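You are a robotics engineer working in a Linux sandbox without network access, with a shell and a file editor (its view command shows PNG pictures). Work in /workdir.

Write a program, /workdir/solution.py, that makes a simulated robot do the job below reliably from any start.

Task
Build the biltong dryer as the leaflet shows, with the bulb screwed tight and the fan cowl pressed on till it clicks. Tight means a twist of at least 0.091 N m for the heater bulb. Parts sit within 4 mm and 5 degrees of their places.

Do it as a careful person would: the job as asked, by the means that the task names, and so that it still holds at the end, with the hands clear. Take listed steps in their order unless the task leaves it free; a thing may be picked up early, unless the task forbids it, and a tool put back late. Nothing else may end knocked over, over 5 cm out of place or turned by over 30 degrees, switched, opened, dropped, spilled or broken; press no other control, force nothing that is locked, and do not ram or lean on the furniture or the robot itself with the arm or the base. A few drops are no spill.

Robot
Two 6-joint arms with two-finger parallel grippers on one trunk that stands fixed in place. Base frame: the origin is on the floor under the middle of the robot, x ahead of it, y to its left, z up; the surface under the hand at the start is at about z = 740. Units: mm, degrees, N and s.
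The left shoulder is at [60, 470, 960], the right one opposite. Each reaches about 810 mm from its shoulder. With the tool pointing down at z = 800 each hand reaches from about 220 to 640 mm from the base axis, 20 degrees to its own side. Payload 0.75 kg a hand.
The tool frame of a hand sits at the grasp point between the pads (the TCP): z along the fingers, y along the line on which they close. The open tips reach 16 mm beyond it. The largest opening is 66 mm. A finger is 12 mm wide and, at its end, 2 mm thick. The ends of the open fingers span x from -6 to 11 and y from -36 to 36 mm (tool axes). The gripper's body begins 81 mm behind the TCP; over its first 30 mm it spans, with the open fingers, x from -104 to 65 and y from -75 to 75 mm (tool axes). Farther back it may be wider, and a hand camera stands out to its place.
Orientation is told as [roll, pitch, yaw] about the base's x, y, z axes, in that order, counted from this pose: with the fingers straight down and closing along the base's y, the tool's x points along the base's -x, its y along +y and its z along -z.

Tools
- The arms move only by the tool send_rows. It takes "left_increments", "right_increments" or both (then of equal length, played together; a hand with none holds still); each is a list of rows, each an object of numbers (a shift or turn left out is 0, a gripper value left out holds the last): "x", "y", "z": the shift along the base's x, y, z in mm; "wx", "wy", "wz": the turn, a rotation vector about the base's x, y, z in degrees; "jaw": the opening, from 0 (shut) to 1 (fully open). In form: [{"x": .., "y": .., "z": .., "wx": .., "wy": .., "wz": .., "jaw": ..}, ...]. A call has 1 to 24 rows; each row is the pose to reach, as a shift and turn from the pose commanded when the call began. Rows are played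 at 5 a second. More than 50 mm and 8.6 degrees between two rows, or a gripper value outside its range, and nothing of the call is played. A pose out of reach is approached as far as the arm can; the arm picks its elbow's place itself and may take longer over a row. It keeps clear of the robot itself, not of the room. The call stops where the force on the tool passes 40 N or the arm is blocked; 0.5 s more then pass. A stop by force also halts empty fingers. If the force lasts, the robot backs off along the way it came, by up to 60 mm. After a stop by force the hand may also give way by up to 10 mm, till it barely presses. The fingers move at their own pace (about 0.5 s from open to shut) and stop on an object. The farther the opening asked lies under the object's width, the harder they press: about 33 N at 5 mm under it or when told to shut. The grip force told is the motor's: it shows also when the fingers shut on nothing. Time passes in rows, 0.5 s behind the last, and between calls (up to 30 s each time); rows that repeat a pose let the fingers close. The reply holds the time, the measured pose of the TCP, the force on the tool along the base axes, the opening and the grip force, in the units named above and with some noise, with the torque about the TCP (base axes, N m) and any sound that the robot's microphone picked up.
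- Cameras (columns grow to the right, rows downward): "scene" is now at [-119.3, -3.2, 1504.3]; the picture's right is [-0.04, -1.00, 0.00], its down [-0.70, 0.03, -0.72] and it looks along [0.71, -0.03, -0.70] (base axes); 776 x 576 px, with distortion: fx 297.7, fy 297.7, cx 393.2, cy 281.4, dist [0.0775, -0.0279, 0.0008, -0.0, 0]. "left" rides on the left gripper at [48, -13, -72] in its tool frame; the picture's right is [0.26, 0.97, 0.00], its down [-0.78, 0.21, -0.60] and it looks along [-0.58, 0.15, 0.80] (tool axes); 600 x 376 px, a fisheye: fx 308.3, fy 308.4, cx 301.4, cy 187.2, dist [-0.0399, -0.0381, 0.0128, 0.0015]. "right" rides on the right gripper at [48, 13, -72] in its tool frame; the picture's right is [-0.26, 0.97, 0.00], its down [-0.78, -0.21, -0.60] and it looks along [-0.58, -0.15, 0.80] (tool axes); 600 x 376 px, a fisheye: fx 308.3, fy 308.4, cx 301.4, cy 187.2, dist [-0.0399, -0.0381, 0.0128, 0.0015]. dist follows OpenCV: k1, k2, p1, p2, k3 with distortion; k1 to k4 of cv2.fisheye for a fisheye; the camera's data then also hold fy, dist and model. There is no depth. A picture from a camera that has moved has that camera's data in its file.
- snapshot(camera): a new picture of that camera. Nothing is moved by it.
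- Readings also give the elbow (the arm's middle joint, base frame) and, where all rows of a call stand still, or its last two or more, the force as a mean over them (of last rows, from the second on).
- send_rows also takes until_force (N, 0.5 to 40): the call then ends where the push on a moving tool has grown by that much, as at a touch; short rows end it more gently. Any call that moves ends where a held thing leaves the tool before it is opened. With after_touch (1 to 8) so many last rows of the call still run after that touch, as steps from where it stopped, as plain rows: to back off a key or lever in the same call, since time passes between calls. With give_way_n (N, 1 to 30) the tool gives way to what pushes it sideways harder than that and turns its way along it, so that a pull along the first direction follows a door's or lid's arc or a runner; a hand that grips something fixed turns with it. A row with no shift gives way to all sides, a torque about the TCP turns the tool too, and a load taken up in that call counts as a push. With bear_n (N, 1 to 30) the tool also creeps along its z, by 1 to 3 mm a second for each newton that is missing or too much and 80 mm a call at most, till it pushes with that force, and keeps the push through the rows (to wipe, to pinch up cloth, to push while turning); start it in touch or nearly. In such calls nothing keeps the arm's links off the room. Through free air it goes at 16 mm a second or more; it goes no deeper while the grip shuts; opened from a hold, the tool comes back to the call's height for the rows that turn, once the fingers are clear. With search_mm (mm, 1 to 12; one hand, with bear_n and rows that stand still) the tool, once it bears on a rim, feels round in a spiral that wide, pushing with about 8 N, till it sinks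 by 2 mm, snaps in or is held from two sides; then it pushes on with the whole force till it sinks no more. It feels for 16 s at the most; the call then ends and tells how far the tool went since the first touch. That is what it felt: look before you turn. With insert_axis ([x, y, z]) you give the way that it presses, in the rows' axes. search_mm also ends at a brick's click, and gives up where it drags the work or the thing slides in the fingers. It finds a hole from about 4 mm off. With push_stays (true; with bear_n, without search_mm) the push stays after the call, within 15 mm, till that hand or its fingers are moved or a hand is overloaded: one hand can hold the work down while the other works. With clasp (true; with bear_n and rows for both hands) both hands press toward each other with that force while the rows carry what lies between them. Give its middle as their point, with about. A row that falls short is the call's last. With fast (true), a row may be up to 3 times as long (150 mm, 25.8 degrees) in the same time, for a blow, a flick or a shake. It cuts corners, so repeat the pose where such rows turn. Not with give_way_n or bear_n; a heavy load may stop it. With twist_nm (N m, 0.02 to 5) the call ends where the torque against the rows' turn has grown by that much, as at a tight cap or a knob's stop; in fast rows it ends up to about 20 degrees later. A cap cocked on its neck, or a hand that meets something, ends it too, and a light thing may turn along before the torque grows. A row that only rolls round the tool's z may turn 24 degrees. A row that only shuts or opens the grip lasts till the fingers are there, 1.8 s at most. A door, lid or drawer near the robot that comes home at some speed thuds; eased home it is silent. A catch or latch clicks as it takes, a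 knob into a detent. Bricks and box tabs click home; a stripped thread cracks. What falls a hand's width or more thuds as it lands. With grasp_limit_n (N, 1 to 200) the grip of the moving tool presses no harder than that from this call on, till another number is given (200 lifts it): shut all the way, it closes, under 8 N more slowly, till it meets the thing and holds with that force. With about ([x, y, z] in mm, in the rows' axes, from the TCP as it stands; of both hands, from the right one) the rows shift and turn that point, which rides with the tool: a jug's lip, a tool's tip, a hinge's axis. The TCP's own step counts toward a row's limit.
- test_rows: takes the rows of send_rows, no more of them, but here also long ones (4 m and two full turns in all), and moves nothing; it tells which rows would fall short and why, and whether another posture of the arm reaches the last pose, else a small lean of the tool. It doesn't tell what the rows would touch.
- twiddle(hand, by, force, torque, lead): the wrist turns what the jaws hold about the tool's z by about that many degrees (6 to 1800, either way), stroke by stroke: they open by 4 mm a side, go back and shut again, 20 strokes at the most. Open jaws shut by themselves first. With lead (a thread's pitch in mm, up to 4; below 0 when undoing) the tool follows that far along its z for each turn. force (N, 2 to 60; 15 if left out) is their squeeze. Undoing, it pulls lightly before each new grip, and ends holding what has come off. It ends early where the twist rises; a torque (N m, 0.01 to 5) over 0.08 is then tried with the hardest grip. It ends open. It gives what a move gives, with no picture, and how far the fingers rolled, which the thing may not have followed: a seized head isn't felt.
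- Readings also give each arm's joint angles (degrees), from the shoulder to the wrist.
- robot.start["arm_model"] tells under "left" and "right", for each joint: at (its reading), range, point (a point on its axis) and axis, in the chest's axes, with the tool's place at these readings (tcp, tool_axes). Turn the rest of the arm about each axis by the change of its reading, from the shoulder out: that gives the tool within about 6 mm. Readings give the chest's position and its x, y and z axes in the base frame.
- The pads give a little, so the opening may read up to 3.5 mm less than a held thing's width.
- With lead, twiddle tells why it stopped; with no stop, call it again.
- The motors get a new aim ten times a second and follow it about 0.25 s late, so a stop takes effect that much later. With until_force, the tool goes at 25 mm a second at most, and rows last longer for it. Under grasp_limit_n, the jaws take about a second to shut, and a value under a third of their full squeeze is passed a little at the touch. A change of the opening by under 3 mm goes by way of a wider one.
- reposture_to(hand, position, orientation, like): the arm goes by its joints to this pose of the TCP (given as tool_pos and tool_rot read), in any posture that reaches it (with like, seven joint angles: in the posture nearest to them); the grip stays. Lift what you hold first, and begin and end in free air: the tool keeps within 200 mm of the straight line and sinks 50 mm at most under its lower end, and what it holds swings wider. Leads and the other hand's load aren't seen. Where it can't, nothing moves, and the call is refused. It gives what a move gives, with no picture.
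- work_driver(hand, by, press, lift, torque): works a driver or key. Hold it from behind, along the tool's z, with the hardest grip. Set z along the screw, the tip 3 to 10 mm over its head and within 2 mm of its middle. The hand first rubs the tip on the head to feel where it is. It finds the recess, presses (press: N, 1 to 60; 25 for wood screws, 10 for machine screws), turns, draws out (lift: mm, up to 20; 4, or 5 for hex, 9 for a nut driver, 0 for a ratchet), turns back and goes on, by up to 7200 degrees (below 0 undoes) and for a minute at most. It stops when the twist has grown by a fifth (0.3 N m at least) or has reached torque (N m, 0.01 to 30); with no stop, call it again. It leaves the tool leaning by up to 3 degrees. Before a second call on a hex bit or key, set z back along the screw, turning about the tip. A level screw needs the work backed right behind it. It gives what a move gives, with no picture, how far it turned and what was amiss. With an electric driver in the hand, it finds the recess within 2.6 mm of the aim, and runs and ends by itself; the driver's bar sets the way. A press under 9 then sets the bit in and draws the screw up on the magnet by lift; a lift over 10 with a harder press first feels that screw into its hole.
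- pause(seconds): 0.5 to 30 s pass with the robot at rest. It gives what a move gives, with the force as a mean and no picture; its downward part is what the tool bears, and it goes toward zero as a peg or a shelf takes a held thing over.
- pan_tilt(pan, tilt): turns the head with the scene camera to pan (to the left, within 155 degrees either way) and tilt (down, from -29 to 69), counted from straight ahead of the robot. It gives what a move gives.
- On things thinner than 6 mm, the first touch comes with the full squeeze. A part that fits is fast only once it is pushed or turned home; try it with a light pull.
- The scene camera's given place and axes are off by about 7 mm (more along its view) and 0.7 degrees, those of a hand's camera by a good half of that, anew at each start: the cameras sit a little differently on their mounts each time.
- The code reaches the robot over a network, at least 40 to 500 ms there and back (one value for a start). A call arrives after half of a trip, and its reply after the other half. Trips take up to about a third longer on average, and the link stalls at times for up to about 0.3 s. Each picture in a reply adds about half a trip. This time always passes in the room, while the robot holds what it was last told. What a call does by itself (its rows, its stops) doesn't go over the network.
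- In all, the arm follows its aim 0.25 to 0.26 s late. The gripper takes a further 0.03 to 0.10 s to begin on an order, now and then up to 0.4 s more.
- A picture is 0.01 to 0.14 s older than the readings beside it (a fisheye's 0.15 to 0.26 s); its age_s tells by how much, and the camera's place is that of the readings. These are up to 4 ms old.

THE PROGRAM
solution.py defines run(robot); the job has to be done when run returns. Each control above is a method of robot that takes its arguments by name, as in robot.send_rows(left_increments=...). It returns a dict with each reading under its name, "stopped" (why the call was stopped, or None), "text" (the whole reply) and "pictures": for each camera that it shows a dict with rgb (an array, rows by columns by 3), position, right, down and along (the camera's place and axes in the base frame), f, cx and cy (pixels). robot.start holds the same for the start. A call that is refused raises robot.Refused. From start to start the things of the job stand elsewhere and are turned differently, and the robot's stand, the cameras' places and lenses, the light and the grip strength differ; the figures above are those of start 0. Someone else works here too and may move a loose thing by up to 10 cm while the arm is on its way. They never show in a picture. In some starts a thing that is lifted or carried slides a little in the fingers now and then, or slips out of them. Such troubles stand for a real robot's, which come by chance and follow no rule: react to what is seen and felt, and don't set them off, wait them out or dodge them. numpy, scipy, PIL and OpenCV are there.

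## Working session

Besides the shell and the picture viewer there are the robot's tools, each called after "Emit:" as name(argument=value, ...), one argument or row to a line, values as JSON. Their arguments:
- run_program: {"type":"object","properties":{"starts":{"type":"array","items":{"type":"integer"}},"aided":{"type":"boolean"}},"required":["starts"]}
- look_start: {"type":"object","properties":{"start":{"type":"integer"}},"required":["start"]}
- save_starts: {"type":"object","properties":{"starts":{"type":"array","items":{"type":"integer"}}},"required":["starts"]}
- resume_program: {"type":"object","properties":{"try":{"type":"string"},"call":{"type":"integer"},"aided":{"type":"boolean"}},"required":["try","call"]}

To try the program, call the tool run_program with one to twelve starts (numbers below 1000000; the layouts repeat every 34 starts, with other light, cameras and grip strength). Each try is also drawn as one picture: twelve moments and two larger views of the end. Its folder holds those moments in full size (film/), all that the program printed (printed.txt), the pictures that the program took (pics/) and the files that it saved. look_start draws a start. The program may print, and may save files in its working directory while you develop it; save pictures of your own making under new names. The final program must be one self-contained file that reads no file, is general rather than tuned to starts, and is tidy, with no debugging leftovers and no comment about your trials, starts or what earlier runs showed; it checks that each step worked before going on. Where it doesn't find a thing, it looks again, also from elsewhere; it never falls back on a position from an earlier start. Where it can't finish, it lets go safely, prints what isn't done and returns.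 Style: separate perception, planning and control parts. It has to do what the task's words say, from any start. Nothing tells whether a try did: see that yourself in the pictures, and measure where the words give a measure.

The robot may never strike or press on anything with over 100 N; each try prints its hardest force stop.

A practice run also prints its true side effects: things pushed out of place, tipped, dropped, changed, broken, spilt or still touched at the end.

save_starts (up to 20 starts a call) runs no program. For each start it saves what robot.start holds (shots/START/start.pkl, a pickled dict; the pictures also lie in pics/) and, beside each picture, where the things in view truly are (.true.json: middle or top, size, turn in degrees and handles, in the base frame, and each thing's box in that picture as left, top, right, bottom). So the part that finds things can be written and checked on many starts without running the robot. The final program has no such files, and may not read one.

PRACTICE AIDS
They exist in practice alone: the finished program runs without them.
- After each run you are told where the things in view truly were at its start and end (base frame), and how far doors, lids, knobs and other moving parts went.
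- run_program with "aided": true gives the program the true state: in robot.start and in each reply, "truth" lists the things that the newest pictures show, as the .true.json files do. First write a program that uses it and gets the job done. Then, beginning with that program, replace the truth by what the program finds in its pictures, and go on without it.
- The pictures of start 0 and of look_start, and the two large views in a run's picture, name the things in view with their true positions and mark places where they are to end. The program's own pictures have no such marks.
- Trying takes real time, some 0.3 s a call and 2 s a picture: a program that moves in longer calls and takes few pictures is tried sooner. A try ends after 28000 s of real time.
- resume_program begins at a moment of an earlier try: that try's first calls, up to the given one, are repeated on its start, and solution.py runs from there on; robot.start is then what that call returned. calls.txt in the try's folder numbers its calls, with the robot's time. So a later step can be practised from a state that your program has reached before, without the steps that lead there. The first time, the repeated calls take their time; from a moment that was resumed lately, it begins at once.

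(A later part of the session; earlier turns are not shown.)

```bash
cd /workdir; ls; ls src tools; wc -l src/*; cat src/1_geometry.py src/2_kit.py
```

```text
pics
runs
shots
solution.py
src
start0
tools
view
src:
1_geometry.py
2_kit.py
3_vision.py
4_finding.py
5_planning.py
6_control.py
7_job.py

tools:
__pycache__
basic.py
build.py
crop.py
dev.py
dry.py
dryall.sh
ed.py
efit.py
exp.py
fake.py
head.py
jdata.py
kin.py
l2.sh
lg.sh
meas.py
meas0.py
mo.py
mont.py
old_kit.py
plancheck.py
replay.py
svcheck.py
trace.py
truth.py
why.py
   218 src/1_geometry.py
   173 src/2_kit.py
   315 src/3_vision.py
   212 src/4_finding.py
   618 src/5_planning.py
   179 src/6_control.py
   356 src/7_job.py
  2071 total
"""Builds the biltong dryer with two soft arms and three cameras.

The file has six parts: geometry, the kit, perception, planning, control and the job.
Lengths are in mm and angles in degrees; a pose is a 4 x 4 matrix in the robot's base frame.
"""
import collections
import contextlib
import itertools

import cv2
import numpy as np
from numpy.linalg import inv, norm
from scipy.optimize import least_squares
from scipy.optimize import linear_sum_assignment
from scipy.sparse import csr_matrix
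from scipy.sparse.csgraph import dijkstra
from scipy.spatial import ConvexHull
from scipy.spatial.transform import Rotation

# ======================================================================================
# Geometry
# ======================================================================================

X, Y, Z = range(3)
HANDS = ("left", "right")
SIDE = {"left": 1, "right": -1}
SHOULDER = {hand: np.array([60.0, 470.0 * SIDE[hand], 960.0]) for hand in HANDS}
UPPER_ARM, FOREARM, HAND_LENGTH, ELBOW_KINK = 305.86, 300.0, 199.76, 11.23
JOINT_LOW = np.array([-175.0, -104.0, 2.0, -175.0, -105.0, -175.0])
JOINT_HIGH = np.array([175.0, 70.0, 178.0, 175.0, 126.0, 175.0])
FINGERS_DOWN = np.diag([-1.0, 1.0, -1.0, 1.0])
TABLE_Z = 740.0


def move(x=0.0, y=0.0, z=0.0):
    """A pure shift; arrays give a stack of poses."""
    position = np.stack(np.broadcast_arrays(x, y, z), -1)
    pose = np.tile(np.eye(4), position.shape[:-1] + (1, 1))
    pose[..., :3, 3] = position
    return pose


def turn(axis, degrees):
    """A pure turn about X, Y or Z; an array gives a stack of poses."""
    angle = np.radians(degrees)
    pose = np.tile(np.eye(4), np.shape(angle) + (1, 1))
    i, j = (axis + 1) % 3, (axis + 2) % 3
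    pose[..., i, i] = pose[..., j, j] = np.cos(angle)
    pose[..., j, i] = np.sin(angle)
    pose[..., i, j] = -np.sin(angle)
    return pose


def from_twist(twist):
    """The pose for a shift and a rotation vector."""
    pose = move(*twist[:3])
    pose[:3, :3] = cv2.Rodrigues(np.radians(twist[3:]))[0]
    return pose


def to_twist(pose):
    return np.r_[pose[:3, 3], Rotation.from_matrix(pose[:3, :3]).as_rotvec(degrees=True)]


def difference(goal, start):
    """The shift and the turn, both in base axes, that lead from one pose to another."""
    return np.r_[goal[:3, 3] - start[:3, 3], to_twist(goal @ inv(start))[3:]]


def displaced(pose, twist):
    """The inverse of difference: the pose shifted, and turned about its own origin."""
    return move(*pose[:3, 3]) @ from_twist(np.asarray(twist, float)) @ move(*-pose[:3, 3]) @ pose


def apply(pose, points):
    """Points (n x 3) carried by a pose or by each of a stack of poses."""
    return points @ np.swapaxes(pose[..., :3, :3], -1, -2) + pose[..., None, :3, 3]


def unit(vectors):
    return vectors / np.maximum(norm(vectors, axis=-1, keepdims=True), 1e-12)


def bearing(vector):
    return np.degrees(np.arctan2(vector[..., 1], vector[..., 0]))


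def wrap(degrees, period=360.0):
    return (degrees + period / 2) % period - period / 2


def lean(pose):
    """The angle between a pose's z axis and the vertical."""
    return np.degrees(np.arccos(np.clip(np.abs(pose[..., 2, 2]), 0, 1)))


def grid(*axes):
    """Every combination of the given values, one to a row."""
    return np.stack(np.meshgrid(*axes, indexing="ij"), -1).reshape(-1, len(axes)).astype(float)


def link_poses(hand, joints):
    """Frames of the waist, upper arm, elbow, forearm, wrist and tool."""
    q = np.moveaxis(joints, -1, 0)
    sign = -SIDE[hand]
    waist = move(*SHOULDER[hand]) @ turn(Z, sign * q[0])
    upper = waist @ turn(Y, q[1] + ELBOW_KINK)
    elbow = upper @ move(z=UPPER_ARM) @ turn(Y, q[2] - ELBOW_KINK)
    fore = elbow @ turn(Z, sign * q[3])
    wrist = fore @ move(z=FOREARM) @ turn(Y, q[4])
    return waist, upper, elbow, fore, wrist, wrist @ turn(Z, sign * q[5]) @ move(z=HAND_LENGTH)


def tool_pose(hand, joints):
    return link_poses(hand, joints)[-1]


def joints_for(hand, pose):
    """Elbow-up joint angles for a tool pose or a stack of them; NaN where out of reach."""
    wrist = pose[..., :3, 3] - pose[..., :3, 2] * HAND_LENGTH - SHOULDER[hand]
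    cosine = (np.sum(wrist ** 2, -1) - UPPER_ARM ** 2 - FOREARM ** 2) / (2 * UPPER_ARM * FOREARM)
    bend = np.arccos(np.where(np.abs(cosine) <= 1, cosine, np.nan))
    pitch = np.arctan2(norm(wrist[..., :2], axis=-1), wrist[..., 2])
    pitch = pitch - np.arctan2(FOREARM * np.sin(bend), UPPER_ARM + FOREARM * cosine)
    waist, pitch, bend = bearing(wrist), np.degrees(pitch), np.degrees(bend)
    rest = turn(Y, -pitch - bend) @ turn(Z, -waist) @ pose
    roll = np.degrees(np.arctan2(rest[..., 1, 2], rest[..., 0, 2]))
    nod = np.degrees(np.arccos(np.clip(rest[..., 2, 2], -1, 1)))
    spin = np.degrees(np.arctan2(rest[..., 2, 1], -rest[..., 2, 0]))
    sign = -SIDE[hand]
    return np.stack([sign * waist, pitch - ELBOW_KINK, bend + ELBOW_KINK, sign * roll, nod, sign * spin], -1)


def screws(pose):
    """How points move, as a twist about the base's origin, for a unit step along and about each axis."""
    axes = pose[:3, :3]
    spin = np.radians(axes)
    return np.block([[axes, np.cross(pose[:3, 3], spin.T).T], [np.zeros((3, 3)), spin]])


def joint_screws(hand, joints):
    """The same for a step of one degree in each joint."""
    sign = -SIDE[hand]
    axes = ((5, sign), (4, 1), (4, 1), (5, sign), (4, 1), (5, sign))
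    return np.stack([way * screws(pose)[:, axis] for pose, (axis, way) in zip(link_poses(hand, joints), axes)], 1)


def jacobian(hand, joints, point):
    """The shift of a point on the tool and the tool's turn, for a step of one degree in each joint."""
    twists = joint_screws(hand, joints)
    return np.vstack([twists[:3] + np.cross(twists[3:].T, point).T, np.degrees(twists[3:])])


class Solid:
    """A convex piece of one colour. Marks are only seen; they are too thin to be in the way."""

    def __init__(self, colour, corners, rounded=False):
        self.colour, self.corners = colour, np.asarray(corners, float)
        hull = ConvexHull(self.corners)
        self.planes, face = np.unique(hull.equations.round(4) + 0.0, axis=0, return_inverse=True)
        joins = [(np.delete(hull.simplices[i], k), (face[i], face[j]))
                 for i, others in enumerate(hull.neighbors) for k, j in enumerate(others) if face[i] < face[j]]
        self.edges = self.corners[[ends for ends, _ in joins]]
        self.edge_faces = np.array([faces for _, faces in joins])
        low, high = self.corners.min(0), self.corners.max(0)
        self.middle, self.half = (low + high) / 2, (high - low) / 2
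        self.rounding = self.half[0] if rounded else 0.0
        self.sloping = not rounded and np.abs(self.planes[:, :3]).max(1).min() < 0.99
        self.is_mark = self.half.min() < 0.2

    def outline(self, eye):
        """The edges that bound the solid as seen from the eye."""
        facing = (self.planes[:, :3] @ eye + self.planes[:, 3] > 0)[self.edge_faces]
        return self.edges[facing[:, 0] != facing[:, 1]]

    def depth(self, eye, rays):
        """How far each ray goes before it enters; infinite where it misses."""
        closing = self.planes[:, :3] @ rays.T + 1e-12
        reach = -(self.planes[:, :3] @ eye + self.planes[:, 3])[:, None] / closing
        enter = np.where(closing < 0, reach, 0).max(0)
        leave = np.where(closing > 0, reach, np.inf).min(0)
        return np.where((enter > 0) & (enter < leave), enter, np.inf)

    def distance(self, points):
        """Signed distance to the solid; beyond a sloping edge it comes out a little short."""
        over = np.abs(points - self.middle) - self.half
        x, y, z = over[..., 0] + self.rounding, over[..., 1] + self.rounding, over[..., 2]
        flat = np.hypot(np.maximum(x, 0), np.maximum(y, 0)) + np.minimum(np.maximum(x, y), 0) - self.rounding
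        gap = np.hypot(np.maximum(flat, 0), np.maximum(z, 0)) + np.minimum(np.maximum(flat, z), 0)
        return np.maximum(gap, (points @ self.planes[:, :3].T + self.planes[:, 3]).max(-1)) if self.sloping else gap

    def beads(self, largest):
        """Balls (x, y, z, radius) that fill the solid."""
        radius = min(self.half.min(), largest)
        spacing = max(radius, 14.0)
        points = grid(*[np.linspace(radius - half, half - radius, 1 + int(np.ceil(2 * (half - radius) / spacing - 0.1)))
                        for half in self.half])
        if self.rounding:
            points[:, :2] = unit(points[:, :2]) * np.abs(points[:, :2]).max(1, keepdims=True)
        return np.c_[points + self.middle, np.full(len(points), radius)]


def box(colour, length, width, bottom, top, x=0.0, y=0.0):
    return Solid(colour, grid([x - length / 2, x + length / 2], [y - width / 2, y + width / 2], [bottom, top]))


def circle(radius, z, count=24):
    angle = np.arange(count) * 2 * np.pi / count
    return np.c_[radius * np.cos(angle), radius * np.sin(angle), np.full(count, z)]


def lathe(colour, *profile, x=0.0, y=0.0):
    """A round solid through the given (radius, height) pairs."""
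    return Solid(colour, np.vstack([circle(radius, z) for radius, z in profile]) + [x, y, 0], rounded=True)


def drum(colour, radius, bottom, top, x=0.0, y=0.0):
    return lathe(colour, (radius, bottom), (radius, top), x=x, y=y)


# ======================================================================================
# The kit, and the robot's own shape
# ======================================================================================

# Colours. DARK and BRIGHT go by lightness alone, METAL mirrors whatever is near, and the
# outline of an UNSEEN solid isn't looked for.
GREEN, WOOD, BROWN, RED, WHITE, BLACK, BLUE, DARK, BRIGHT, METAL, UNSEEN = range(11)
WIDEST_GAP = 66.2


class Kind:
    """The shape of a thing, with its origin in the middle of its foot.

    period: the turn about z after which it looks the same; 0 if it is round.
    probes: (colour, weight, points) that tell it from other things in a picture.
    holds: (kind, pose) of the parts that come standing in it.
    mass: what the hand bears of it, in kg.
    """

    def __init__(self, name, period, solids, probes=(), holds=(), beads=None, mass=0.03):
        self.name, self.period, self.solids, self.probes, self.holds = name, period, solids, probes, holds
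        self.mass = mass
        self.bulk = [solid for solid in solids if not solid.is_mark]
        corners = np.vstack([solid.corners for solid in solids])
        self.bounds = Solid(UNSEEN, grid(*zip(corners.min(0), corners.max(0))), rounded=not period)
        self.radius = norm(self.bounds.half)
        self.height = corners[:, 2].max()
        self.beads = np.vstack([solid.beads(8.0) for solid in self.bulk]) if beads is None else beads


class Thing:
    def __init__(self, kind, pose):
        self.kind, self.pose = kind, pose

    @property
    def middle(self):
        return apply(self.pose, self.kind.bounds.middle)[0]


def mark(colour, length, width, z, x=0.0, y=0.0):
    return box(colour, length, width, z - 0.05, z + 0.05, x, y)


def round_mark(colour, radius, z):
    return drum(colour, radius, z - 0.05, z + 0.05)


def walls(colour, length, width, thickness, bottom, top):
    return [wall for s in (-0.5, 0.5) for wall in (
        box(colour, length, thickness, bottom, top, y=s * (width - thickness)),
        box(colour, thickness, width, bottom, top, x=s * (length - thickness)))]


def patch(length, width, z, count=5):
    return grid(np.linspace(-length, length, count) / 2, np.linspace(-width, width, count) / 2, [z])


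def border(length, width, z, count=7):
    points = patch(length, width, z, count)
    return points[np.isclose(np.abs(points[:, :2]) * 2, [length, width]).any(1)]


def finger_beads():
    heights = np.array([16, 12, 8, 3, -3, -10, -19, -30, -44, -60])
    front, back, inner, outer = (np.interp(-heights, [-17, 20, 45, 70], sizes) for sizes in (
        (-2, -15, -24, -30), (9.5, 18, 29, 32), (0, 1, 6, 8), (2, 18, 27, 28)))
    return np.array([(x, (i + o) / 2, z, (o - i) / 2) for z, f, b, i, o in zip(heights, front, back, inner, outer)
                     for x in np.linspace(f + (o - i) / 2, b - (o - i) / 2, 3)])


DECK, HOLDER_TOP, LID_DECK, COLLAR_TOP, NOTCH_FLOOR = 30.3, 47.3, 16.0, 28.3, 154.0
SOCKETS = grid([-90, 90], [-55, 55], [DECK])

BASE = Kind("base", 180,
            [box(WOOD, 229.6, 159.6, 0, DECK), drum(WHITE, 22.3, DECK, 39.4), drum(WHITE, 16.3, 39.4, HOLDER_TOP),
             round_mark(DARK, 7.5, HOLDER_TOP)] + [mark(DARK, 20.9, 20.9, z, x, y) for x, y, z in SOCKETS],
            [(WOOD, 0.5, border(214, 144, 30)), (WOOD, -0.4, border(250, 180, 30)), (DARK, 0.3, SOCKETS),
             (DARK, -0.3, border(214, 144, 30)), (WHITE, 0.2, circle(14, 42, 8))], mass=0.25)
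LID = Kind("lid", 180,
           [box(WOOD, 226, 156, 0, LID_DECK), box(UNSEEN, 49.8, 49.8, LID_DECK, COLLAR_TOP)]
           + walls(BRIGHT, 49.8, 49.8, 3.9, COLLAR_TOP - 0.05, COLLAR_TOP + 0.05),
           [(WOOD, 0.8, border(210, 140, 16)), (WOOD, -0.5, border(244, 174, 16)),
            (DARK, 0.2, patch(24, 24, 28, 3)), (DARK, -0.3, border(180, 110, 16, 3))], mass=0.36)
BULB = Kind("bulb", 0,
            [drum(UNSEEN, 7, 0, 18), lathe(WHITE, (7.7, 18), (12.8, 27.4), (12.8, 46.4), (6, 53.7))],
            [(WHITE, 1.0, circle(7, 37, 8)), (WHITE, -1.0, circle(23, 37))])
DISH = Kind("dish", 180, walls(WHITE, 45.4, 74.4, 3, 0, 17.6) + [box(WHITE, 44, 73, 0, 3)],
            [(WHITE, 1.0, patch(38, 68, 17)), (WHITE, -1.0, border(58, 88, 17))])
SHIELD = Kind("shield", 0,
              [drum(UNSEEN, 27, 0, 61), lathe(WHITE, (27.2, 60.8), (27.2, 61), (10, 65.5))],
              [(WHITE, 1.0, np.vstack([circle(21, 61, 16), circle(10, 61, 8)])), (WHITE, -1.0, circle(34, 61))])
POST = Kind("post", 90,
            [box(METAL, 20, 20, 0, 190), mark(BRIGHT, 10.2, 10.2, 190)]
            + [slot for s in (-10, 10) for slot in (box(DARK, 5, 0.1, 0, 190, y=s), box(DARK, 0.1, 5, 0, 190, x=s))]
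            + [mark(BRIGHT, 7.4, 7.4, 190, x, y) for x, y in grid([-6.25, 6.25], [-6.25, 6.25])],
            [(BRIGHT, 1.0, patch(12, 12, 190, 3)), (BRIGHT, -1.0, border(32, 32, 190, 5))], mass=0.1)
MESH = Kind("mesh panel", 180, [box(WOOD, 97.7, 4, 0, 165.2), box(BLACK, 66, 4.1, 27.3, 137.6)])
PANE = Kind("notched pane", 180,
            [box(BLUE, 168, 4, 0, NOTCH_FLOOR)]
            + [box(BLUE, size, 4, NOTCH_FLOOR, 165.2, x) for x, size in ((-70, 28), (-25, 38), (25, 38), (70, 28))])
ROD = Kind("rod", 180, [Solid(WOOD, np.vstack([circle(4.75, -60.5, 16), circle(4.75, 60.5, 16)])[:, ::-1] + [0, 0, 5])],
           [(WOOD, 1.0, grid(np.linspace(-56, 56, 17), [0], [8])),
            (WOOD, -1.0, grid(np.linspace(-56, 56, 9), [-12, 12], [8])), (WOOD, -0.2, grid([-76, -68, 68, 76], [0], [8]))])
FAN = Kind("fan", 90, [box(BLACK, 38.6, 38.6, 0, 24.3), round_mark(WHITE, 7.3, 24.3)],
           [(BLACK, 0.7, border(31, 31, 24, 5)), (BLACK, -0.7, border(56, 56, 24)), (WHITE, 0.3, patch(4, 4, 24, 2))])
COWL = Kind("cowl", 90, [box(RED, 58, 58, 0, 31.5)], [(RED, 1.0, patch(48, 48, 30)), (RED, -1.0, border(72, 72, 30))])

# The leaflet's steps in their order, with each part's place on the base.
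PLACES = {
    BULB: [move(z=39)],
    DISH: [move(x, 0, DECK - 4) for x in (-54, 54)],
    SHIELD: [move(z=DECK)],
    POST: [move(x, y, 8) for x, y, _ in SOCKETS],
    MESH: [move(x, 0, DECK) @ turn(Z, 90) for x in (-90, 90)],
    PANE: [move(0, y, DECK) for y in (-55, 55)],
    ROD: [move(x, 0, DECK + NOTCH_FLOOR) @ turn(Z, 90) for x in (-50, 0, 50)],
    LID: [move(z=190)],
    FAN: [move(z=190 + LID_DECK)],
    COWL: [move(z=190 + LID_DECK)],
}

STAND = Kind("post stand", 180, [box(BROWN, 239.7, 78.6, 0, 32.2)],
             [(BROWN, 0.6, patch(224, 64, 32, 7)), (BROWN, -0.5, border(260, 100, 32)),
              (BRIGHT, 0.5, grid([-90, -30, 30, 90], [-3, 3], [200])),
              (BRIGHT, -0.5, grid([-110, -60, 0, 60, 110], [-20, 0, 20], [200]))],
             [(POST, move(x, 0, 10)) for x in (-90, -30, 30, 90)])
RACK = Kind("panel rack", 360, [box(BROWN, 140, 160, 0, 12.5)] + [box(UNSEEN, 15, 156, 12.5, 48, x) for x in (-29, 29)],
            [(WOOD, 0.25, grid(np.linspace(-42, 42, 5), [-60, -20], [168])),
             (WOOD, 0.25, grid([-41, 41], [-60], [60, 120])), (WOOD, -0.3, grid([-20, 0, 20], [-60], [60, 120])),
             (BLUE, 0.25, grid([-70, -25, 25, 70], [20, 60], [168])),
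             (BROWN, 0.25, grid([-62, -50, 50, 62], [-74], [12])), (BROWN, -0.25, grid([-80, -40, 0, 40, 80], [-100], [12]))],
            [(kind, move(0, y, 13.5)) for kind, y in ((MESH, -60), (MESH, -20), (PANE, 20), (PANE, 60))])
TRAY = Kind("tray", 360,
            [box(BROWN, 163.6, 111.2, 0, 8.3), drum(BROWN, 13, 8.3, 21, 62), drum(DARK, 7.5, 20.95, 21.05, 62)]
            + [box(BROWN, 12, 104, 8.3, 20, x) for x in (-73, 17)],
            [(BROWN, 0.9, patch(150, 98, 8, 7)), (BROWN, -0.9, border(180, 128, 8)),
             (DARK, 0.3, grid([62], [0], [21])), (DARK, -0.3, grid([-40], [-20, 20], [8]))])
LEAFLET = Kind("leaflet", 360,
               [Solid(WHITE, [(x, y + t, z) for x in (-210, 210) for y, z in ((0, 2), (143, 266)) for t in (0, 3)]),
                Solid(UNSEEN, [(x, y, z) for x in (-209, 209) for y, z in ((4, 0), (190, 0), (144, 260))])],
               [(colour, weight, apply(move(0, 70, 132) @ turn(X, 61.6), points).round()) for colour in (WHITE, BRIGHT)
                for weight, points in ((0.4, patch(390, 270, 0, 7)), (0.4, border(400, 280, 0)), (-0.7, border(450, 330, 0)))])

PLATFORM = Thing(Kind("platform", 360, [box(UNSEEN, 580, 1210, 700, 835, -112)]), np.eye(4))
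ELBOW_ROOM = Kind("elbow room", 90, [box(UNSEEN, 360, 360, 0, 20)])
FINGER = Kind("finger", 360,
              [Solid(BLACK, [(-1.1, 0, 16.9), (8.9, 0, 16.9), (-0.1, 1.9, 16.9), (8.9, 1.9, 16.9),
                             (-23.26, 6.12, -45), (-20.3, 18, -45), (16.3, 4, -20), (16.3, 17.9, -20)]),
               Solid(UNSEEN, np.vstack([grid([-10, 17], [5, 19], [-21]), grid([-18, 29], [7, 26], [-44]),
                                        grid([-30, 30], [9, 27], [-75])]))], beads=finger_beads())


def arm_piece(name, solids):
    return Kind(name, 360, solids, beads=np.vstack([solid.beads(40.0) * [1, 1, 1, 1.2] for solid in solids]))


PALM = arm_piece("palm", [box(UNSEEN, 80, 156, -105, -75), box(UNSEEN, 34, 56, -100, -68, 48),
                          box(UNSEEN, 90, 62, -138, -95, -85), box(UNSEEN, 70, 70, -235, -105)])
LOWER_LINK = arm_piece("forearm", [box(UNSEEN, 66, 66, -30, FOREARM)])
UPPER_LINK = arm_piece("upper arm", [box(UNSEEN, 80, 80, 0, UPPER_ARM + 20, -15)])


def hand_pieces(tool, gap):
    """Both fingers and the palm, as things."""
    mirror = np.diag([1.0, -1.0, 1.0, 1.0])
    return [Thing(FINGER, tool @ move(y=gap / 2)), Thing(FINGER, tool @ mirror @ move(y=gap / 2)), Thing(PALM, tool)]


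def arm_pieces(hand, joints, gap):
    _, upper, _, fore, _, tool = link_poses(hand, joints)
    return hand_pieces(tool, gap) + [Thing(LOWER_LINK, fore), Thing(UPPER_LINK, upper)]
```

```bash
cd /workdir; cat src/6_control.py src/7_job.py
```

```text
# ======================================================================================
# Control
# ======================================================================================

ROW_KEYS = ("x", "y", "z", "wx", "wy", "wz")
ROWS_A_SECOND, MOST_ROWS = 5, 24
FINE = np.array([0.3, 0.3, 1.2, 0.5, 0.5, 0.4])
COARSE = np.array([1.2, 1.2, 1.8, 0.8, 0.8, 0.8])
SOFTNESS = np.array([0, 0.22, 0.32, 1.3, 1.3, 0])  # degrees for each N m


def sag_and_friction(hand, joints, mass):
    """How far each soft joint hangs below its command, and how far it can be off that without moving."""
    _, upper, _, fore, wrist, tool = link_poses(hand, joints)
    torque = np.zeros(6)
    for kg, link, along, bearers in ((0.5, upper, 208, 2), (0.47, fore, 180, 3), (0.56, wrist, 90, 6), (mass, tool, 25, 6)):
        rises = jacobian(hand, joints, (link @ move(z=along))[:3, 3])[2]
        torque[:bearers] -= kg * 9.81e-3 * np.degrees(rises[:bearers])
    return (SOFTNESS * torque + [0, 0.3, -0.15, 0, 0, 0],
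            [0, 0.185, 0.16, 0.16, 0.16, 0] * np.abs(torque) + [0.15, 0.25, 0.25, 0.15, 0.25, 0.25])


class Arm:
    """One arm: what it reads, what it holds, and the moves that it can make. Postures and poses are true ones."""

    def __init__(self, robot, hand):
        self.robot, self.hand = robot, hand
        self.calibration = Calibration(hand)
        self.twin = self.load = self.hold = self.held_gap = self.command = None
        self.push, self.in_command = 0.0, False
        self._note(robot.start)

    @property
    def joints(self):
        return self.reading + self.calibration.offsets

    @property
    def tool(self):
        return tool_pose(self.hand, self.joints)

    def pieces(self):
        return arm_pieces(self.hand, self.joints, self.gap)

    def _note(self, reply):
        pose = move(*reply[f"{self.hand}_tool_pos"])
        pose[:3, :3] = Rotation.from_euler("xyz", reply[f"{self.hand}_tool_rot"], degrees=True).as_matrix()
        self.reading = joints_for(self.hand, pose @ FINGERS_DOWN)
        self.gap = reply[f"{self.hand}_finger_gap"]
        if self.twin and reply["stopped"]:
            self.lose_command()
            self.twin.lose_command()
        if self.load and self.gap < max(self.held_gap - 6, self.held_gap / 3):
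            lost, self.load = self.load, None
            raise Trouble(f"the {lost.kind.name} slipped out of the fingers")
        if self.load:
            self.load.pose = self.tool @ self.hold
        return reply

    def _aim(self, joints):
        """The joint angles to command so that the arm rests in a posture with its push, and the friction there."""
        sag, friction = sag_and_friction(self.hand, joints, self.load.kind.mass if self.load else 0)
        if self.push:
            foot = (tool_pose(self.hand, joints) @ (self.hold if self.load else PINCH))[:3, 3]
            sag = sag + SOFTNESS * self.push * np.degrees(jacobian(self.hand, joints, foot)[2]) / 1000
        return joints - self.calibration.offsets - sag, friction

    def _commands(self, postures):
        """Poses to command so that the joints pass through the postures in spite of their friction."""
        lead, last = np.zeros(6), self.joints
        for joints in postures:
            aim, friction = self._aim(joints)
            lead, last = np.clip(lead + 4 * (joints - last), -friction, friction), joints
            yield tool_pose(self.hand, aim + lead)

    def _resting_command(self, joints):
        return tool_pose(self.hand, self._aim(joints)[0])

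    def lose_command(self):
        """At the start and after any stop, both arms rest without a push, under commands that aren't told."""
        self.push, self.in_command = 0.0, False
        self.command = self._resting_command(self.joints)

    def take_command(self):
        """Rows count from the commanded pose. This sets it, and the arm stays where it is."""
        angles = Rotation.from_matrix((self.command @ FINGERS_DOWN)[:3, :3]).as_euler("xyz", degrees=True)
        with contextlib.suppress(self.robot.Refused):
            reply = self.robot.reposture_to(hand=self.hand, position=self.command[:3, 3].tolist(), orientation=angles.tolist())
            self.in_command = True
            self._note(reply)

    def play(self, commands, gap=None, **options):
        """Sends poses as rows, in as many calls as it takes. Returns the last reply."""
        poses = []
        for last, pose in itertools.pairwise([self.command, *commands]):
            step = difference(pose, last)
            count = 1 + int(max(norm(step[:3]) / 48, norm(step[3:]) / 8.3))
            poses += [displaced(last, step * (i + 1) / count) for i in range(count)]
        jaw = {} if gap is None else {"jaw": float(np.clip(gap / WIDEST_GAP, 0, 1))}
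        for batch in np.array_split(poses, -(-len(poses) // MOST_ROWS)):
            rows = [dict(zip(ROW_KEYS, difference(pose, self.command).tolist()), **jaw) for pose in batch]
            reply = self.robot.send_rows(**{f"{self.hand}_increments": rows}, **options)
            self.command = batch[-1]
            if self._note(reply)["stopped"]:
                break
        return reply

    def follow(self, path, speed=170.0, gap=None, push=0.0):
        """Goes through the postures, pressing down with so many newtons, and comes to rest at the last."""
        if not self.in_command:
            self.take_command()
        postures, self.push = [self.joints], push
        for start, goal in itertools.pairwise([self.joints, *path[1:]]):
            postures += list(np.linspace(start, goal, 2 + int(way_length(start, goal) * ROWS_A_SECOND / speed))[1:])
        postures[-1:] = [postures[-1] + share * (postures[-2] - postures[-1]) for share in (0.4, 0.1, 0, 0, 0)]
        reply = self.play([*self._commands(postures[1:]), self._resting_command(postures[-1])], gap)
        if reply["stopped"]:
            raise Trouble(f"the {self.hand} arm was stopped: {reply['stopped']}")
        return reply

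    def glide(self, tool, speed=80.0, gap=None):
        self.follow(straight_path(self.hand, self.tool, tool), speed, gap)

    def settle(self, goal, offset=np.eye(4), tolerance=FINE):
        """Nudges the joints till a frame on the tool is at the goal. The sticky shoulder is spared small steps."""
        for _ in range(8):
            frame = self.tool @ offset
            error = difference(goal, frame) / tolerance
            if np.abs(error).max() < 1:
                break
            slopes = jacobian(self.hand, self.joints, frame[:3, 3]) / tolerance[:, None]
            step = np.linalg.solve(slopes.T @ slopes + 0.5 * np.eye(6), slopes.T @ error)
            if abs(step[1]) < 0.2:
                step = np.linalg.solve(slopes.T @ slopes + np.diag([0.5, 1e6, 0.5, 0.5, 0.5, 0.5]), slopes.T @ error)
            self.play([*self._commands([self.joints + step] * 2), self._resting_command(self.joints + step)])

    def set_gap(self, gap):
        if abs(min(gap, WIDEST_GAP) - self.gap) > 1.5:
            self.play([self.command] * 2, gap)

    def grip(self, thing, width):
        """Shuts the fingers on a thing, which they centre and square between them."""
        self.set_gap(0)
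        if not max(width - 5, width / 5) < self.gap < width + 3:
            self.set_gap(max(width, self.gap) + OPEN_TO_TAKE)
            raise Trouble(f"the fingers missed the {thing.kind.name}")
        self.load, self.hold, self.held_gap = thing, inv(self.tool) @ thing.pose, self.gap

    def release(self):
        """Lets what the load stands on take its weight, and opens the fingers a little."""
        self.load, self.push = None, 0.0
        self.play([self._resting_command(self.joints)] * 2)
        self.set_gap(self.gap + 1 + OPEN_TO_LEAVE)

    def carry(self, poses, speed, push=0.0):
        """Takes the load through poses that lie close together."""
        tools = [self.tool, *(poses @ inv(self.hold))]
        self.follow([self.joints] + [joints for a, b in itertools.pairwise(tools)
                                     for joints in straight_path(self.hand, a, b)[1:]], speed, push=push)

    def screw(self, angles, torque):
        """Turns the tool clockwise about its axis under a light push. Returns whether the torque stopped it."""
        self.push = 1.5
        start = self._resting_command(self.joints)
        self.play([start] * 2)
        stopped = self.play(start @ turn(Z, angles), twist_nm=torque)["stopped"]
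        self.release()
        return stopped

    def press(self, tool):
        """Presses down harder and harder, and eases off again. Returns whether a click was heard."""
        posture, clicked = joints_for(self.hand, tool), False
        for push in (4, 10, 16, 22, 28, 33, 37):
            clicked = "click" in self.follow([self.joints, posture], push=push)["text"]
            if clicked:
                break
        self.follow([self.joints, posture], push=push / 2)
        return clicked


# ======================================================================================
# The job
# ======================================================================================

LARGE_KINDS = (BASE, LID, LEAFLET, STAND, RACK, TRAY)
SMALL_KINDS = (COWL, DISH, DISH, SHIELD, FAN, BULB, ROD, ROD, ROD)
TIGHT, BULB_HOME = 0.14, 31.3


class Workshop:
    """The robot and what it knows of the table."""

    def __init__(self, robot):
        self.robot = robot
        self.arms = {hand: Arm(robot, hand) for hand in HANDS}
        for arm, twin in itertools.permutations(self.arms.values()):
            arm.twin = twin
        self.eyes = Eyes(robot, self.arms)
        self.things, self.table = [PLATFORM], None

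    def all(self, *kinds):
        return [thing for thing in self.things if thing.kind in kinds]

    def all_but(self, *things):
        return [thing for thing in self.things if thing not in things]

    def space(self, arm, gap=None, more=()):
        load = arm.load and Thing(arm.load.kind, arm.hold)
        return Space(arm.hand, self.all_but(arm.load) + arm.twin.pieces() + list(more), gap or arm.gap, load)

    def travel(self, arm, joints):
        arm.follow(self.space(arm).path(arm.joints, joints))

    def park(self, arm, swing=0.0):
        posture = parking_posture(arm.hand, swing)
        if way_length(arm.joints, posture) > 40:
            self.travel(arm, posture)

    def wake(self):
        for hand, arm in self.arms.items():
            find_mount(arm.calibration, self.eyes.develop(hand, self.robot.start["pictures"][hand]), WIDEST_GAP)
            arm.lose_command()
        for arm in sorted(self.arms.values(), key=lambda arm: -abs(arm.tool[1, 3])):
            if arm.tool[2, 3] < 1030:
                arm.follow([arm.joints, arm.joints - [0, (1040 - arm.tool[2, 3]) / 6, 0, 0, 0, 0]])
            self.park(arm)
        self.robot.pan_tilt(pan=0, tilt=50)

    def survey(self):
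        """Finds everything on the table, and with it the errors of the arms and cameras."""
        overview = self.eyes.take("scene")
        given = overview.pose
        self.table = find_table(overview)
        groups = []

        def enter(found, spread):
            if found:
                self.things += found
                groups.append(Freedom(found, found[0].pose, spread))

        for kind in LARGE_KINDS:
            enter(spot(kind, [overview], self.things, WORK_AREA, ROUGHLY if kind is LEAFLET else ON_TABLE), ON_TABLE)
        pictures, slack = [overview], [Freedom([overview], overview.pose, (5, 5, 9, 0.5, 0.5, 0.5))]
        landmarks = [group for group in groups if group.members[0].kind is not LEAFLET]
        adjust(pictures, [], landmarks, slack, (3, 2))
        tour = Tour(self.table, WORK_AREA)
        for hand, arm in self.arms.items():
            for lowest, margin in ((1040, 75), (1020, 70), (980, 60), (900, 50), (880, 45), (880, 45)):
                self.travel(arm, tour.next_view(self.space(arm), arm.calibration.mount, self.all(BASE, LID, TRAY, STAND),
                                                lowest, margin))
                picture = self.eyes.take(hand)
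                pictures.append(picture)
                register(picture, arm.calibration, [thing for group in landmarks for thing in group.members])
                slack.append(Freedom([picture], picture.pose, UNSTEADY))
            self.park(arm)
        calibrations = [arm.calibration for arm in self.arms.values()]
        adjust(pictures, calibrations, landmarks, slack, (12, 8, 5, 3, 2))
        for kind in SMALL_KINDS * 2:
            if len(self.all(kind)) < len(PLACES[kind]):
                enter(spot(kind, pictures, self.things, WORK_AREA, ON_ANYTHING, TABLE_Z + np.array([0, 14])), ON_ANYTHING)
        self.eyes.head_error = inv(given) @ overview.pose

    def look_for(self, kind, scene, area):
        """Takes more and more views of an area, till they show a thing of this kind that the scene lacks."""
        tour = Tour(self.table, area)
        for arm in self.arms.values():
            self.park(arm)
        pictures = [self.eyes.take("scene")]
        for arm in sorted(self.arms.values(), key=lambda arm: norm(area.mean(0) - SHOULDER[arm.hand][:2])) * 2:
            with contextlib.suppress(Trouble):
                for _ in range(2):
                    self.travel(arm, tour.next_view(self.space(arm), arm.calibration.mount, [], 880, 45))
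                    pictures.append(self.eyes.take(arm.hand))
            self.park(arm)
            found = spot(kind, pictures, scene, area, ON_ANYTHING, TABLE_Z + np.array([0, 14, 31]))
            if found:
                return found
        return []

    def find_again(self, thing):
        for area in (around(thing.middle, 150), WORK_AREA):
            found = self.look_for(thing.kind, self.all_but(thing), area)
            if found:
                thing.pose = found[0].pose
                return
        raise Trouble(f"the {thing.kind.name} is nowhere to be seen")

    def open_wide(self, arm):
        if self.space(arm, WIDEST_GAP).clearance(arm.joints) > 4:
            arm.set_gap(WIDEST_GAP)

    def take(self, thing, grip):
        """Looks at a thing from close by and grips it. Returns the arm."""
        arm, gap = self.arms[grip.hand], min(grip.width + OPEN_TO_TAKE, WIDEST_GAP)
        self.park(arm.twin)
        above = joints_for(arm.hand, thing.pose @ grip.pose @ move(z=-grip.back_off))
        if self.space(arm).clearance(above) < 8:
            arm.set_gap(gap)
        self.travel(arm, above)
        if not refine([thing], [self.eyes.take(arm.hand)], self.things, NUDGED):
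            raise Trouble(f"the {thing.kind.name} isn't where it was")
        planned = thing.pose
        arm.set_gap(gap)
        arm.glide(planned @ grip.pose)
        arm.settle(planned @ grip.pose, tolerance=COARSE)
        arm.grip(thing, grip.width)
        slide = difference(arm.hold @ grip.pose @ PINCH, PINCH) * [1, 0, 1, 0, 1, 0]
        arm.hold = displaced(PINCH, slide) @ inv(grip.held @ PINCH)
        thing.pose = arm.tool @ arm.hold
        return arm

    def bring(self, thing, transfer):
        """Takes a thing, lifts it and holds it over the transfer's goal. Returns the arm."""
        arm = self.take(thing, transfer.grip)
        arm.glide(move(z=GRIPS[thing.kind].lift) @ arm.tool, 50)
        self.travel(arm, joints_for(arm.hand, move(z=transfer.height) @ transfer.goal @ inv(arm.hold)))
        return arm

    def leave(self, arm, grip):
        arm.release()
        arm.glide(arm.tool @ move(z=-grip.back_off))
        self.open_wide(arm)

    def put_down(self, arm, transfer):
        thing = arm.load
        fit([self.eyes.take(arm.hand)], [thing], [Freedom([thing], arm.tool @ PINCH, IN_HAND)], self.things, (14, 8, 5, 3, 2))
        arm.hold = inv(arm.tool) @ thing.pose
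        arm.carry(move(z=[6]) @ transfer.goal, 80)
        arm.carry(move(z=[-3]) @ transfer.goal, 25)
        thing.pose = transfer.goal
        self.leave(arm, transfer.grip)
        if not refine([thing], [self.eyes.take(arm.hand)], self.things, NUDGED):
            self.find_again(thing)


class Builder:
    """Goes through the leaflet's steps."""

    def __init__(self, shop):
        self.shop = shop
        self.base, = shop.all(BASE)
        self.dryer = [self.base]

    def loose(self, *kinds):
        return [thing for thing in self.shop.all(*kinds) if thing not in self.dryer]

    def set_aside(self, part, base, place=None, keep_out=()):
        """Puts a part down on a free spot of the table, from where it can get on to its place."""
        shop = self.shop
        goal = base @ (PLACES[part.kind][len(PLACES[part.kind]) // 2] if place is None else place)
        transfer = resting_place(part, goal, shop.table, shop.all_but(part), scene_before(part.kind, shop.all_but(part), base), list(keep_out))
        shop.put_down(shop.bring(part, transfer), transfer)

    def uncover(self, part, base, keep_out=()):
        """Sets aside what lies on a part or keeps the hands from it."""
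        for other in self.loose(*STEADY):
            if other is not part and lies_on(other, part):
                self.set_aside(other, base, keep_out=keep_out)
        near = sorted(self.loose(POST, *STEADY), key=lambda other: norm((other.middle - part.middle)[:2]))[1:6]
        for count in range(3):
            cost, blockers = min(((taking_cost(part, self.shop.all_but(part, *some)), some)
                                  for some in itertools.combinations(near, count)), key=lambda pair: pair[0], default=(0, ()))
            if cost < 25:
                for other in blockers:
                    self.set_aside(other, base, keep_out=[*keep_out, Thing(ELBOW_ROOM, move(*part.middle))])
                return

    def set_base(self):
        """Clears a way, and slides the base to where both hands can work on it."""
        shop, base = self.shop, self.base
        route, in_way = base_route(base, shop.things, shop.table)
        keep_out = [Thing(BASE, pose) for pose in route[::-2]]
        for thing in in_way:
            if floor_gaps(BASE, route, [thing]).min() < 10:
                self.uncover(thing, route[-1], keep_out)
                self.set_aside(thing, route[-1], keep_out=keep_out)
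        while len(route) > 1:
            grip, count = sliding_grip(route, shop.all_but(base))
            base.pose = min(base.pose @ turn(Z, [0, 180]), key=lambda pose: norm(pose - route[0]))
            arm = shop.take(base, grip)
            arm.carry(route[count - 1:0:-2][::-1], 80)
            base.pose, route = route[count - 1], route[count - 1:]
            shop.leave(arm, grip)
            if not refine([base], [shop.eyes.take(arm.hand)], shop.things, ON_TABLE):
                shop.find_again(base)

    def watch(self, arm, poses):
        """Brings the other hand's camera to where it sees the load, clear of where that is to go."""
        shop = self.shop
        watcher = arm.twin
        swept = [piece for joints in joints_for(arm.hand, poses @ inv(arm.hold)) for piece in arm_pieces(arm.hand, joints, arm.gap)]
        shop.travel(watcher, watching_posture(shop.space(watcher, more=swept), watcher.calibration.mount, arm.load,
                                              self.dryer[:1], arm.tool[:3, 1]))

    def sight(self, arm, place):
        """Measures how the load lies in the hand. Returns the pose of its place, as this arm has to aim for it."""
        shop, part = self.shop, arm.load
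        pictures = [shop.eyes.take(hand) for hand in (arm.twin.hand, arm.hand)][::-1]
        part.pose = arm.tool @ arm.hold
        correction, _, _ = relate(part, arm.tool @ PINCH, IN_HAND, self.dryer, pictures, shop.things)
        arm.hold = inv(correction @ arm.tool) @ part.pose
        part.pose = arm.tool @ arm.hold
        return inv(correction) @ self.base.pose @ place

    def insert(self, arm, place):
        """Puts the load into its place, beginning anew from above wherever it doesn't go in."""
        part = arm.load
        entry = ENTRIES[part.kind]
        goal = self.base.pose @ place
        choices = entry.best_sides(self.shop.space(arm), goal, arm.hold)
        self.watch(arm, goal @ [np.eye(4), *(entry.poses(entry.stops, sides)[0] for sides in choices)])

        def height():
            return apply(inv(goal) @ part.pose, grid(*zip(entry.corner, -entry.corner), [0]))[:, 2].max()

        for sides in itertools.islice(itertools.cycle(choices), 6):
            goal = self.sight(arm, place)
            for index, stop in enumerate(entry.poses(entry.stops, sides)):
                arm.carry([goal @ stop], 30 if index else 100)
                arm.settle(goal @ stop @ entry.lead(sides), arm.hold @ entry.lead(sides), entry.tolerance if index else COARSE)
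                if not index:
                    goal = self.sight(arm, place)
            caught = not entry.sweep
            for sweep in [entry.sweep, entry.sweep[-1:], entry.sweep[-1:]]:
                if not caught:
                    arm.carry(goal @ entry.poses(sweep, sides), 30, entry.push)
                    goal = self.sight(arm, place)
                    *aside, up = (inv(goal @ entry.lead(sides)) @ part.pose @ entry.lead(sides))[:3, 3]
                    caught = np.abs(aside).max() < entry.play and up < entry.rim - 2
            if caught:
                arm.carry(goal @ entry.poses(entry.finish, sides), 50, 1.5)
                if height() < (9 if part.kind is COWL else 3):
                    return
            arm.carry([goal @ move(z=entry.height - height()) @ inv(goal) @ part.pose], 60)
        raise Trouble(f"the {part.kind.name} doesn't go in")

    def check(self, arm, part, place):
        shop = self.shop
        pictures = [shop.eyes.take(hand) for hand in (arm.hand, arm.twin.hand)]
        part.pose = self.base.pose @ place
        middle = move(*part.kind.bounds.middle)
        relate(part, part.pose @ middle, (2, 2, 2, 2, 2, 2), self.dryer, pictures, shop.things)
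        log('CHECK', part.kind.name, to_twist(inv(self.base.pose @ place @ middle) @ part.pose @ middle))
        part.pose = self.base.pose @ place

    def add(self, part, place):
        """Fetches a part, by way of the table if no one grip serves, and puts it in its place."""
        shop, base = self.shop, self.base
        self.uncover(part, base.pose)
        transfer = Transfer(part.kind, part.pose, base.pose @ place, shop.all_but(part))
        if transfer.cost > (16 if part.kind in STEADY else 30) and part.kind not in (MESH, PANE):
            self.set_aside(part, base.pose, place)
            transfer = Transfer(part.kind, part.pose, base.pose @ place, shop.all_but(part))
        if not transfer.grip:
            raise Trouble(f"no grip takes the {part.kind.name} to its place")
        arm = shop.bring(part, transfer)
        self.insert(arm, place)
        shop.leave(arm, transfer.grip)
        self.check(arm, part, place)
        self.dryer.append(part)
        if part.kind is BULB:
            self.tighten(part)
        if part.kind is COWL:
            self.snap_on(part)

    def bulb_height(self, arm, bulb):
        picture = self.shop.eyes.take(arm.hand)
        if not (refine(self.dryer, [picture], self.shop.things, NUDGED)
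                and refine([bulb], [picture], self.shop.things, ALONG_AXIS)):
            raise Trouble("the bulb isn't in its holder")
        return bulb.pose[2, 3] - self.base.pose[2, 3]

    def tighten(self, bulb):
        """Screws the bulb down stroke by stroke, while the other hand keeps the base from turning along."""
        shop, base = self.shop, self.base
        hand, start, hold = screwing_plan(base.pose, shop.all_but(base))
        arm = shop.arms[hand]
        holder, grip = arm.twin, inv(base.pose) @ tool_pose(hand, start)
        shop.park(holder)
        shop.travel(arm, joints_for(hand, move(z=45) @ base.pose @ grip))
        holder.set_gap(2)
        shop.travel(holder, joints_for(holder.hand, move(z=25) @ tool_pose(holder.hand, hold)))
        holder.follow([holder.joints, hold], 60)
        self.bulb_height(arm, bulb)
        stops = 0
        for _ in range(16):
            if not holder.push:
                holder.follow([holder.joints, hold], push=10)
            arm.follow([arm.joints, joints_for(hand, base.pose @ grip)], 110, 40)
            arm.settle(base.pose @ grip, tolerance=COARSE)
            arm.grip(Thing(BULB, bulb.pose), 25.6)
            stops = stops + 1 if arm.screw(np.linspace(0, STROKE / 3 if stops else STROKE, 23), TIGHT) else 0
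            arm.set_gap(40)
            if self.bulb_height(arm, bulb) < BULB_HOME + 2.5 and stops >= 2:
                break
        for hand, rise in ((arm, 45), (holder, 25)):
            hand.glide(move(z=rise) @ hand.tool)
            shop.open_wide(hand)

    def snap_on(self, cowl):
        """Presses on two sides of the cowl's top till it clicks."""
        shop = self.shop
        hand, posture = pressing_plan(cowl.pose, shop.all_but(cowl))
        arm, spot = shop.arms[hand], inv(cowl.pose) @ tool_pose(hand, posture)
        shop.park(arm.twin)
        shop.travel(arm, joints_for(hand, move(z=25) @ cowl.pose @ spot))
        refine([cowl], [shop.eyes.take(hand)], shop.things, NUDGED)
        arm.glide(move(z=8) @ cowl.pose @ spot, gap=45)
        arm.settle(move(z=8) @ cowl.pose @ spot, tolerance=COARSE)
        arm.glide(cowl.pose @ spot, 30)
        clicked = arm.press(cowl.pose @ spot)
        arm.glide(move(z=35) @ arm.tool)

    def bring_forward(self):
        """Moves the last parts away from where the dryer's walls would shut them off."""
        for part in self.loose(ROD, LID, FAN, COWL):
            others = self.shop.all_but(part)
            if taking_cost(part, scene_before(part.kind, others, self.base.pose)) > taking_cost(part, others) + 6:
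                self.uncover(part, self.base.pose)
                self.set_aside(part, self.base.pose)

    def open_places(self, kind):
        filled = [part.middle for part in self.dryer if part.kind is kind]
        return [place for place in PLACES[kind]
                if all(norm(Thing(kind, self.base.pose @ place).middle - middle) > 20 for middle in filled)]

    def build(self, kinds=PLACES):
        for kind in kinds:
            while places := self.open_places(kind):
                if kind in (POST, MESH, PANE):
                    self.bring_forward()
                parts = self.loose(kind)
                i, j = next_transfer(parts, self.base.pose @ places, self.shop.things)
                self.add(parts[i], places[j])
```

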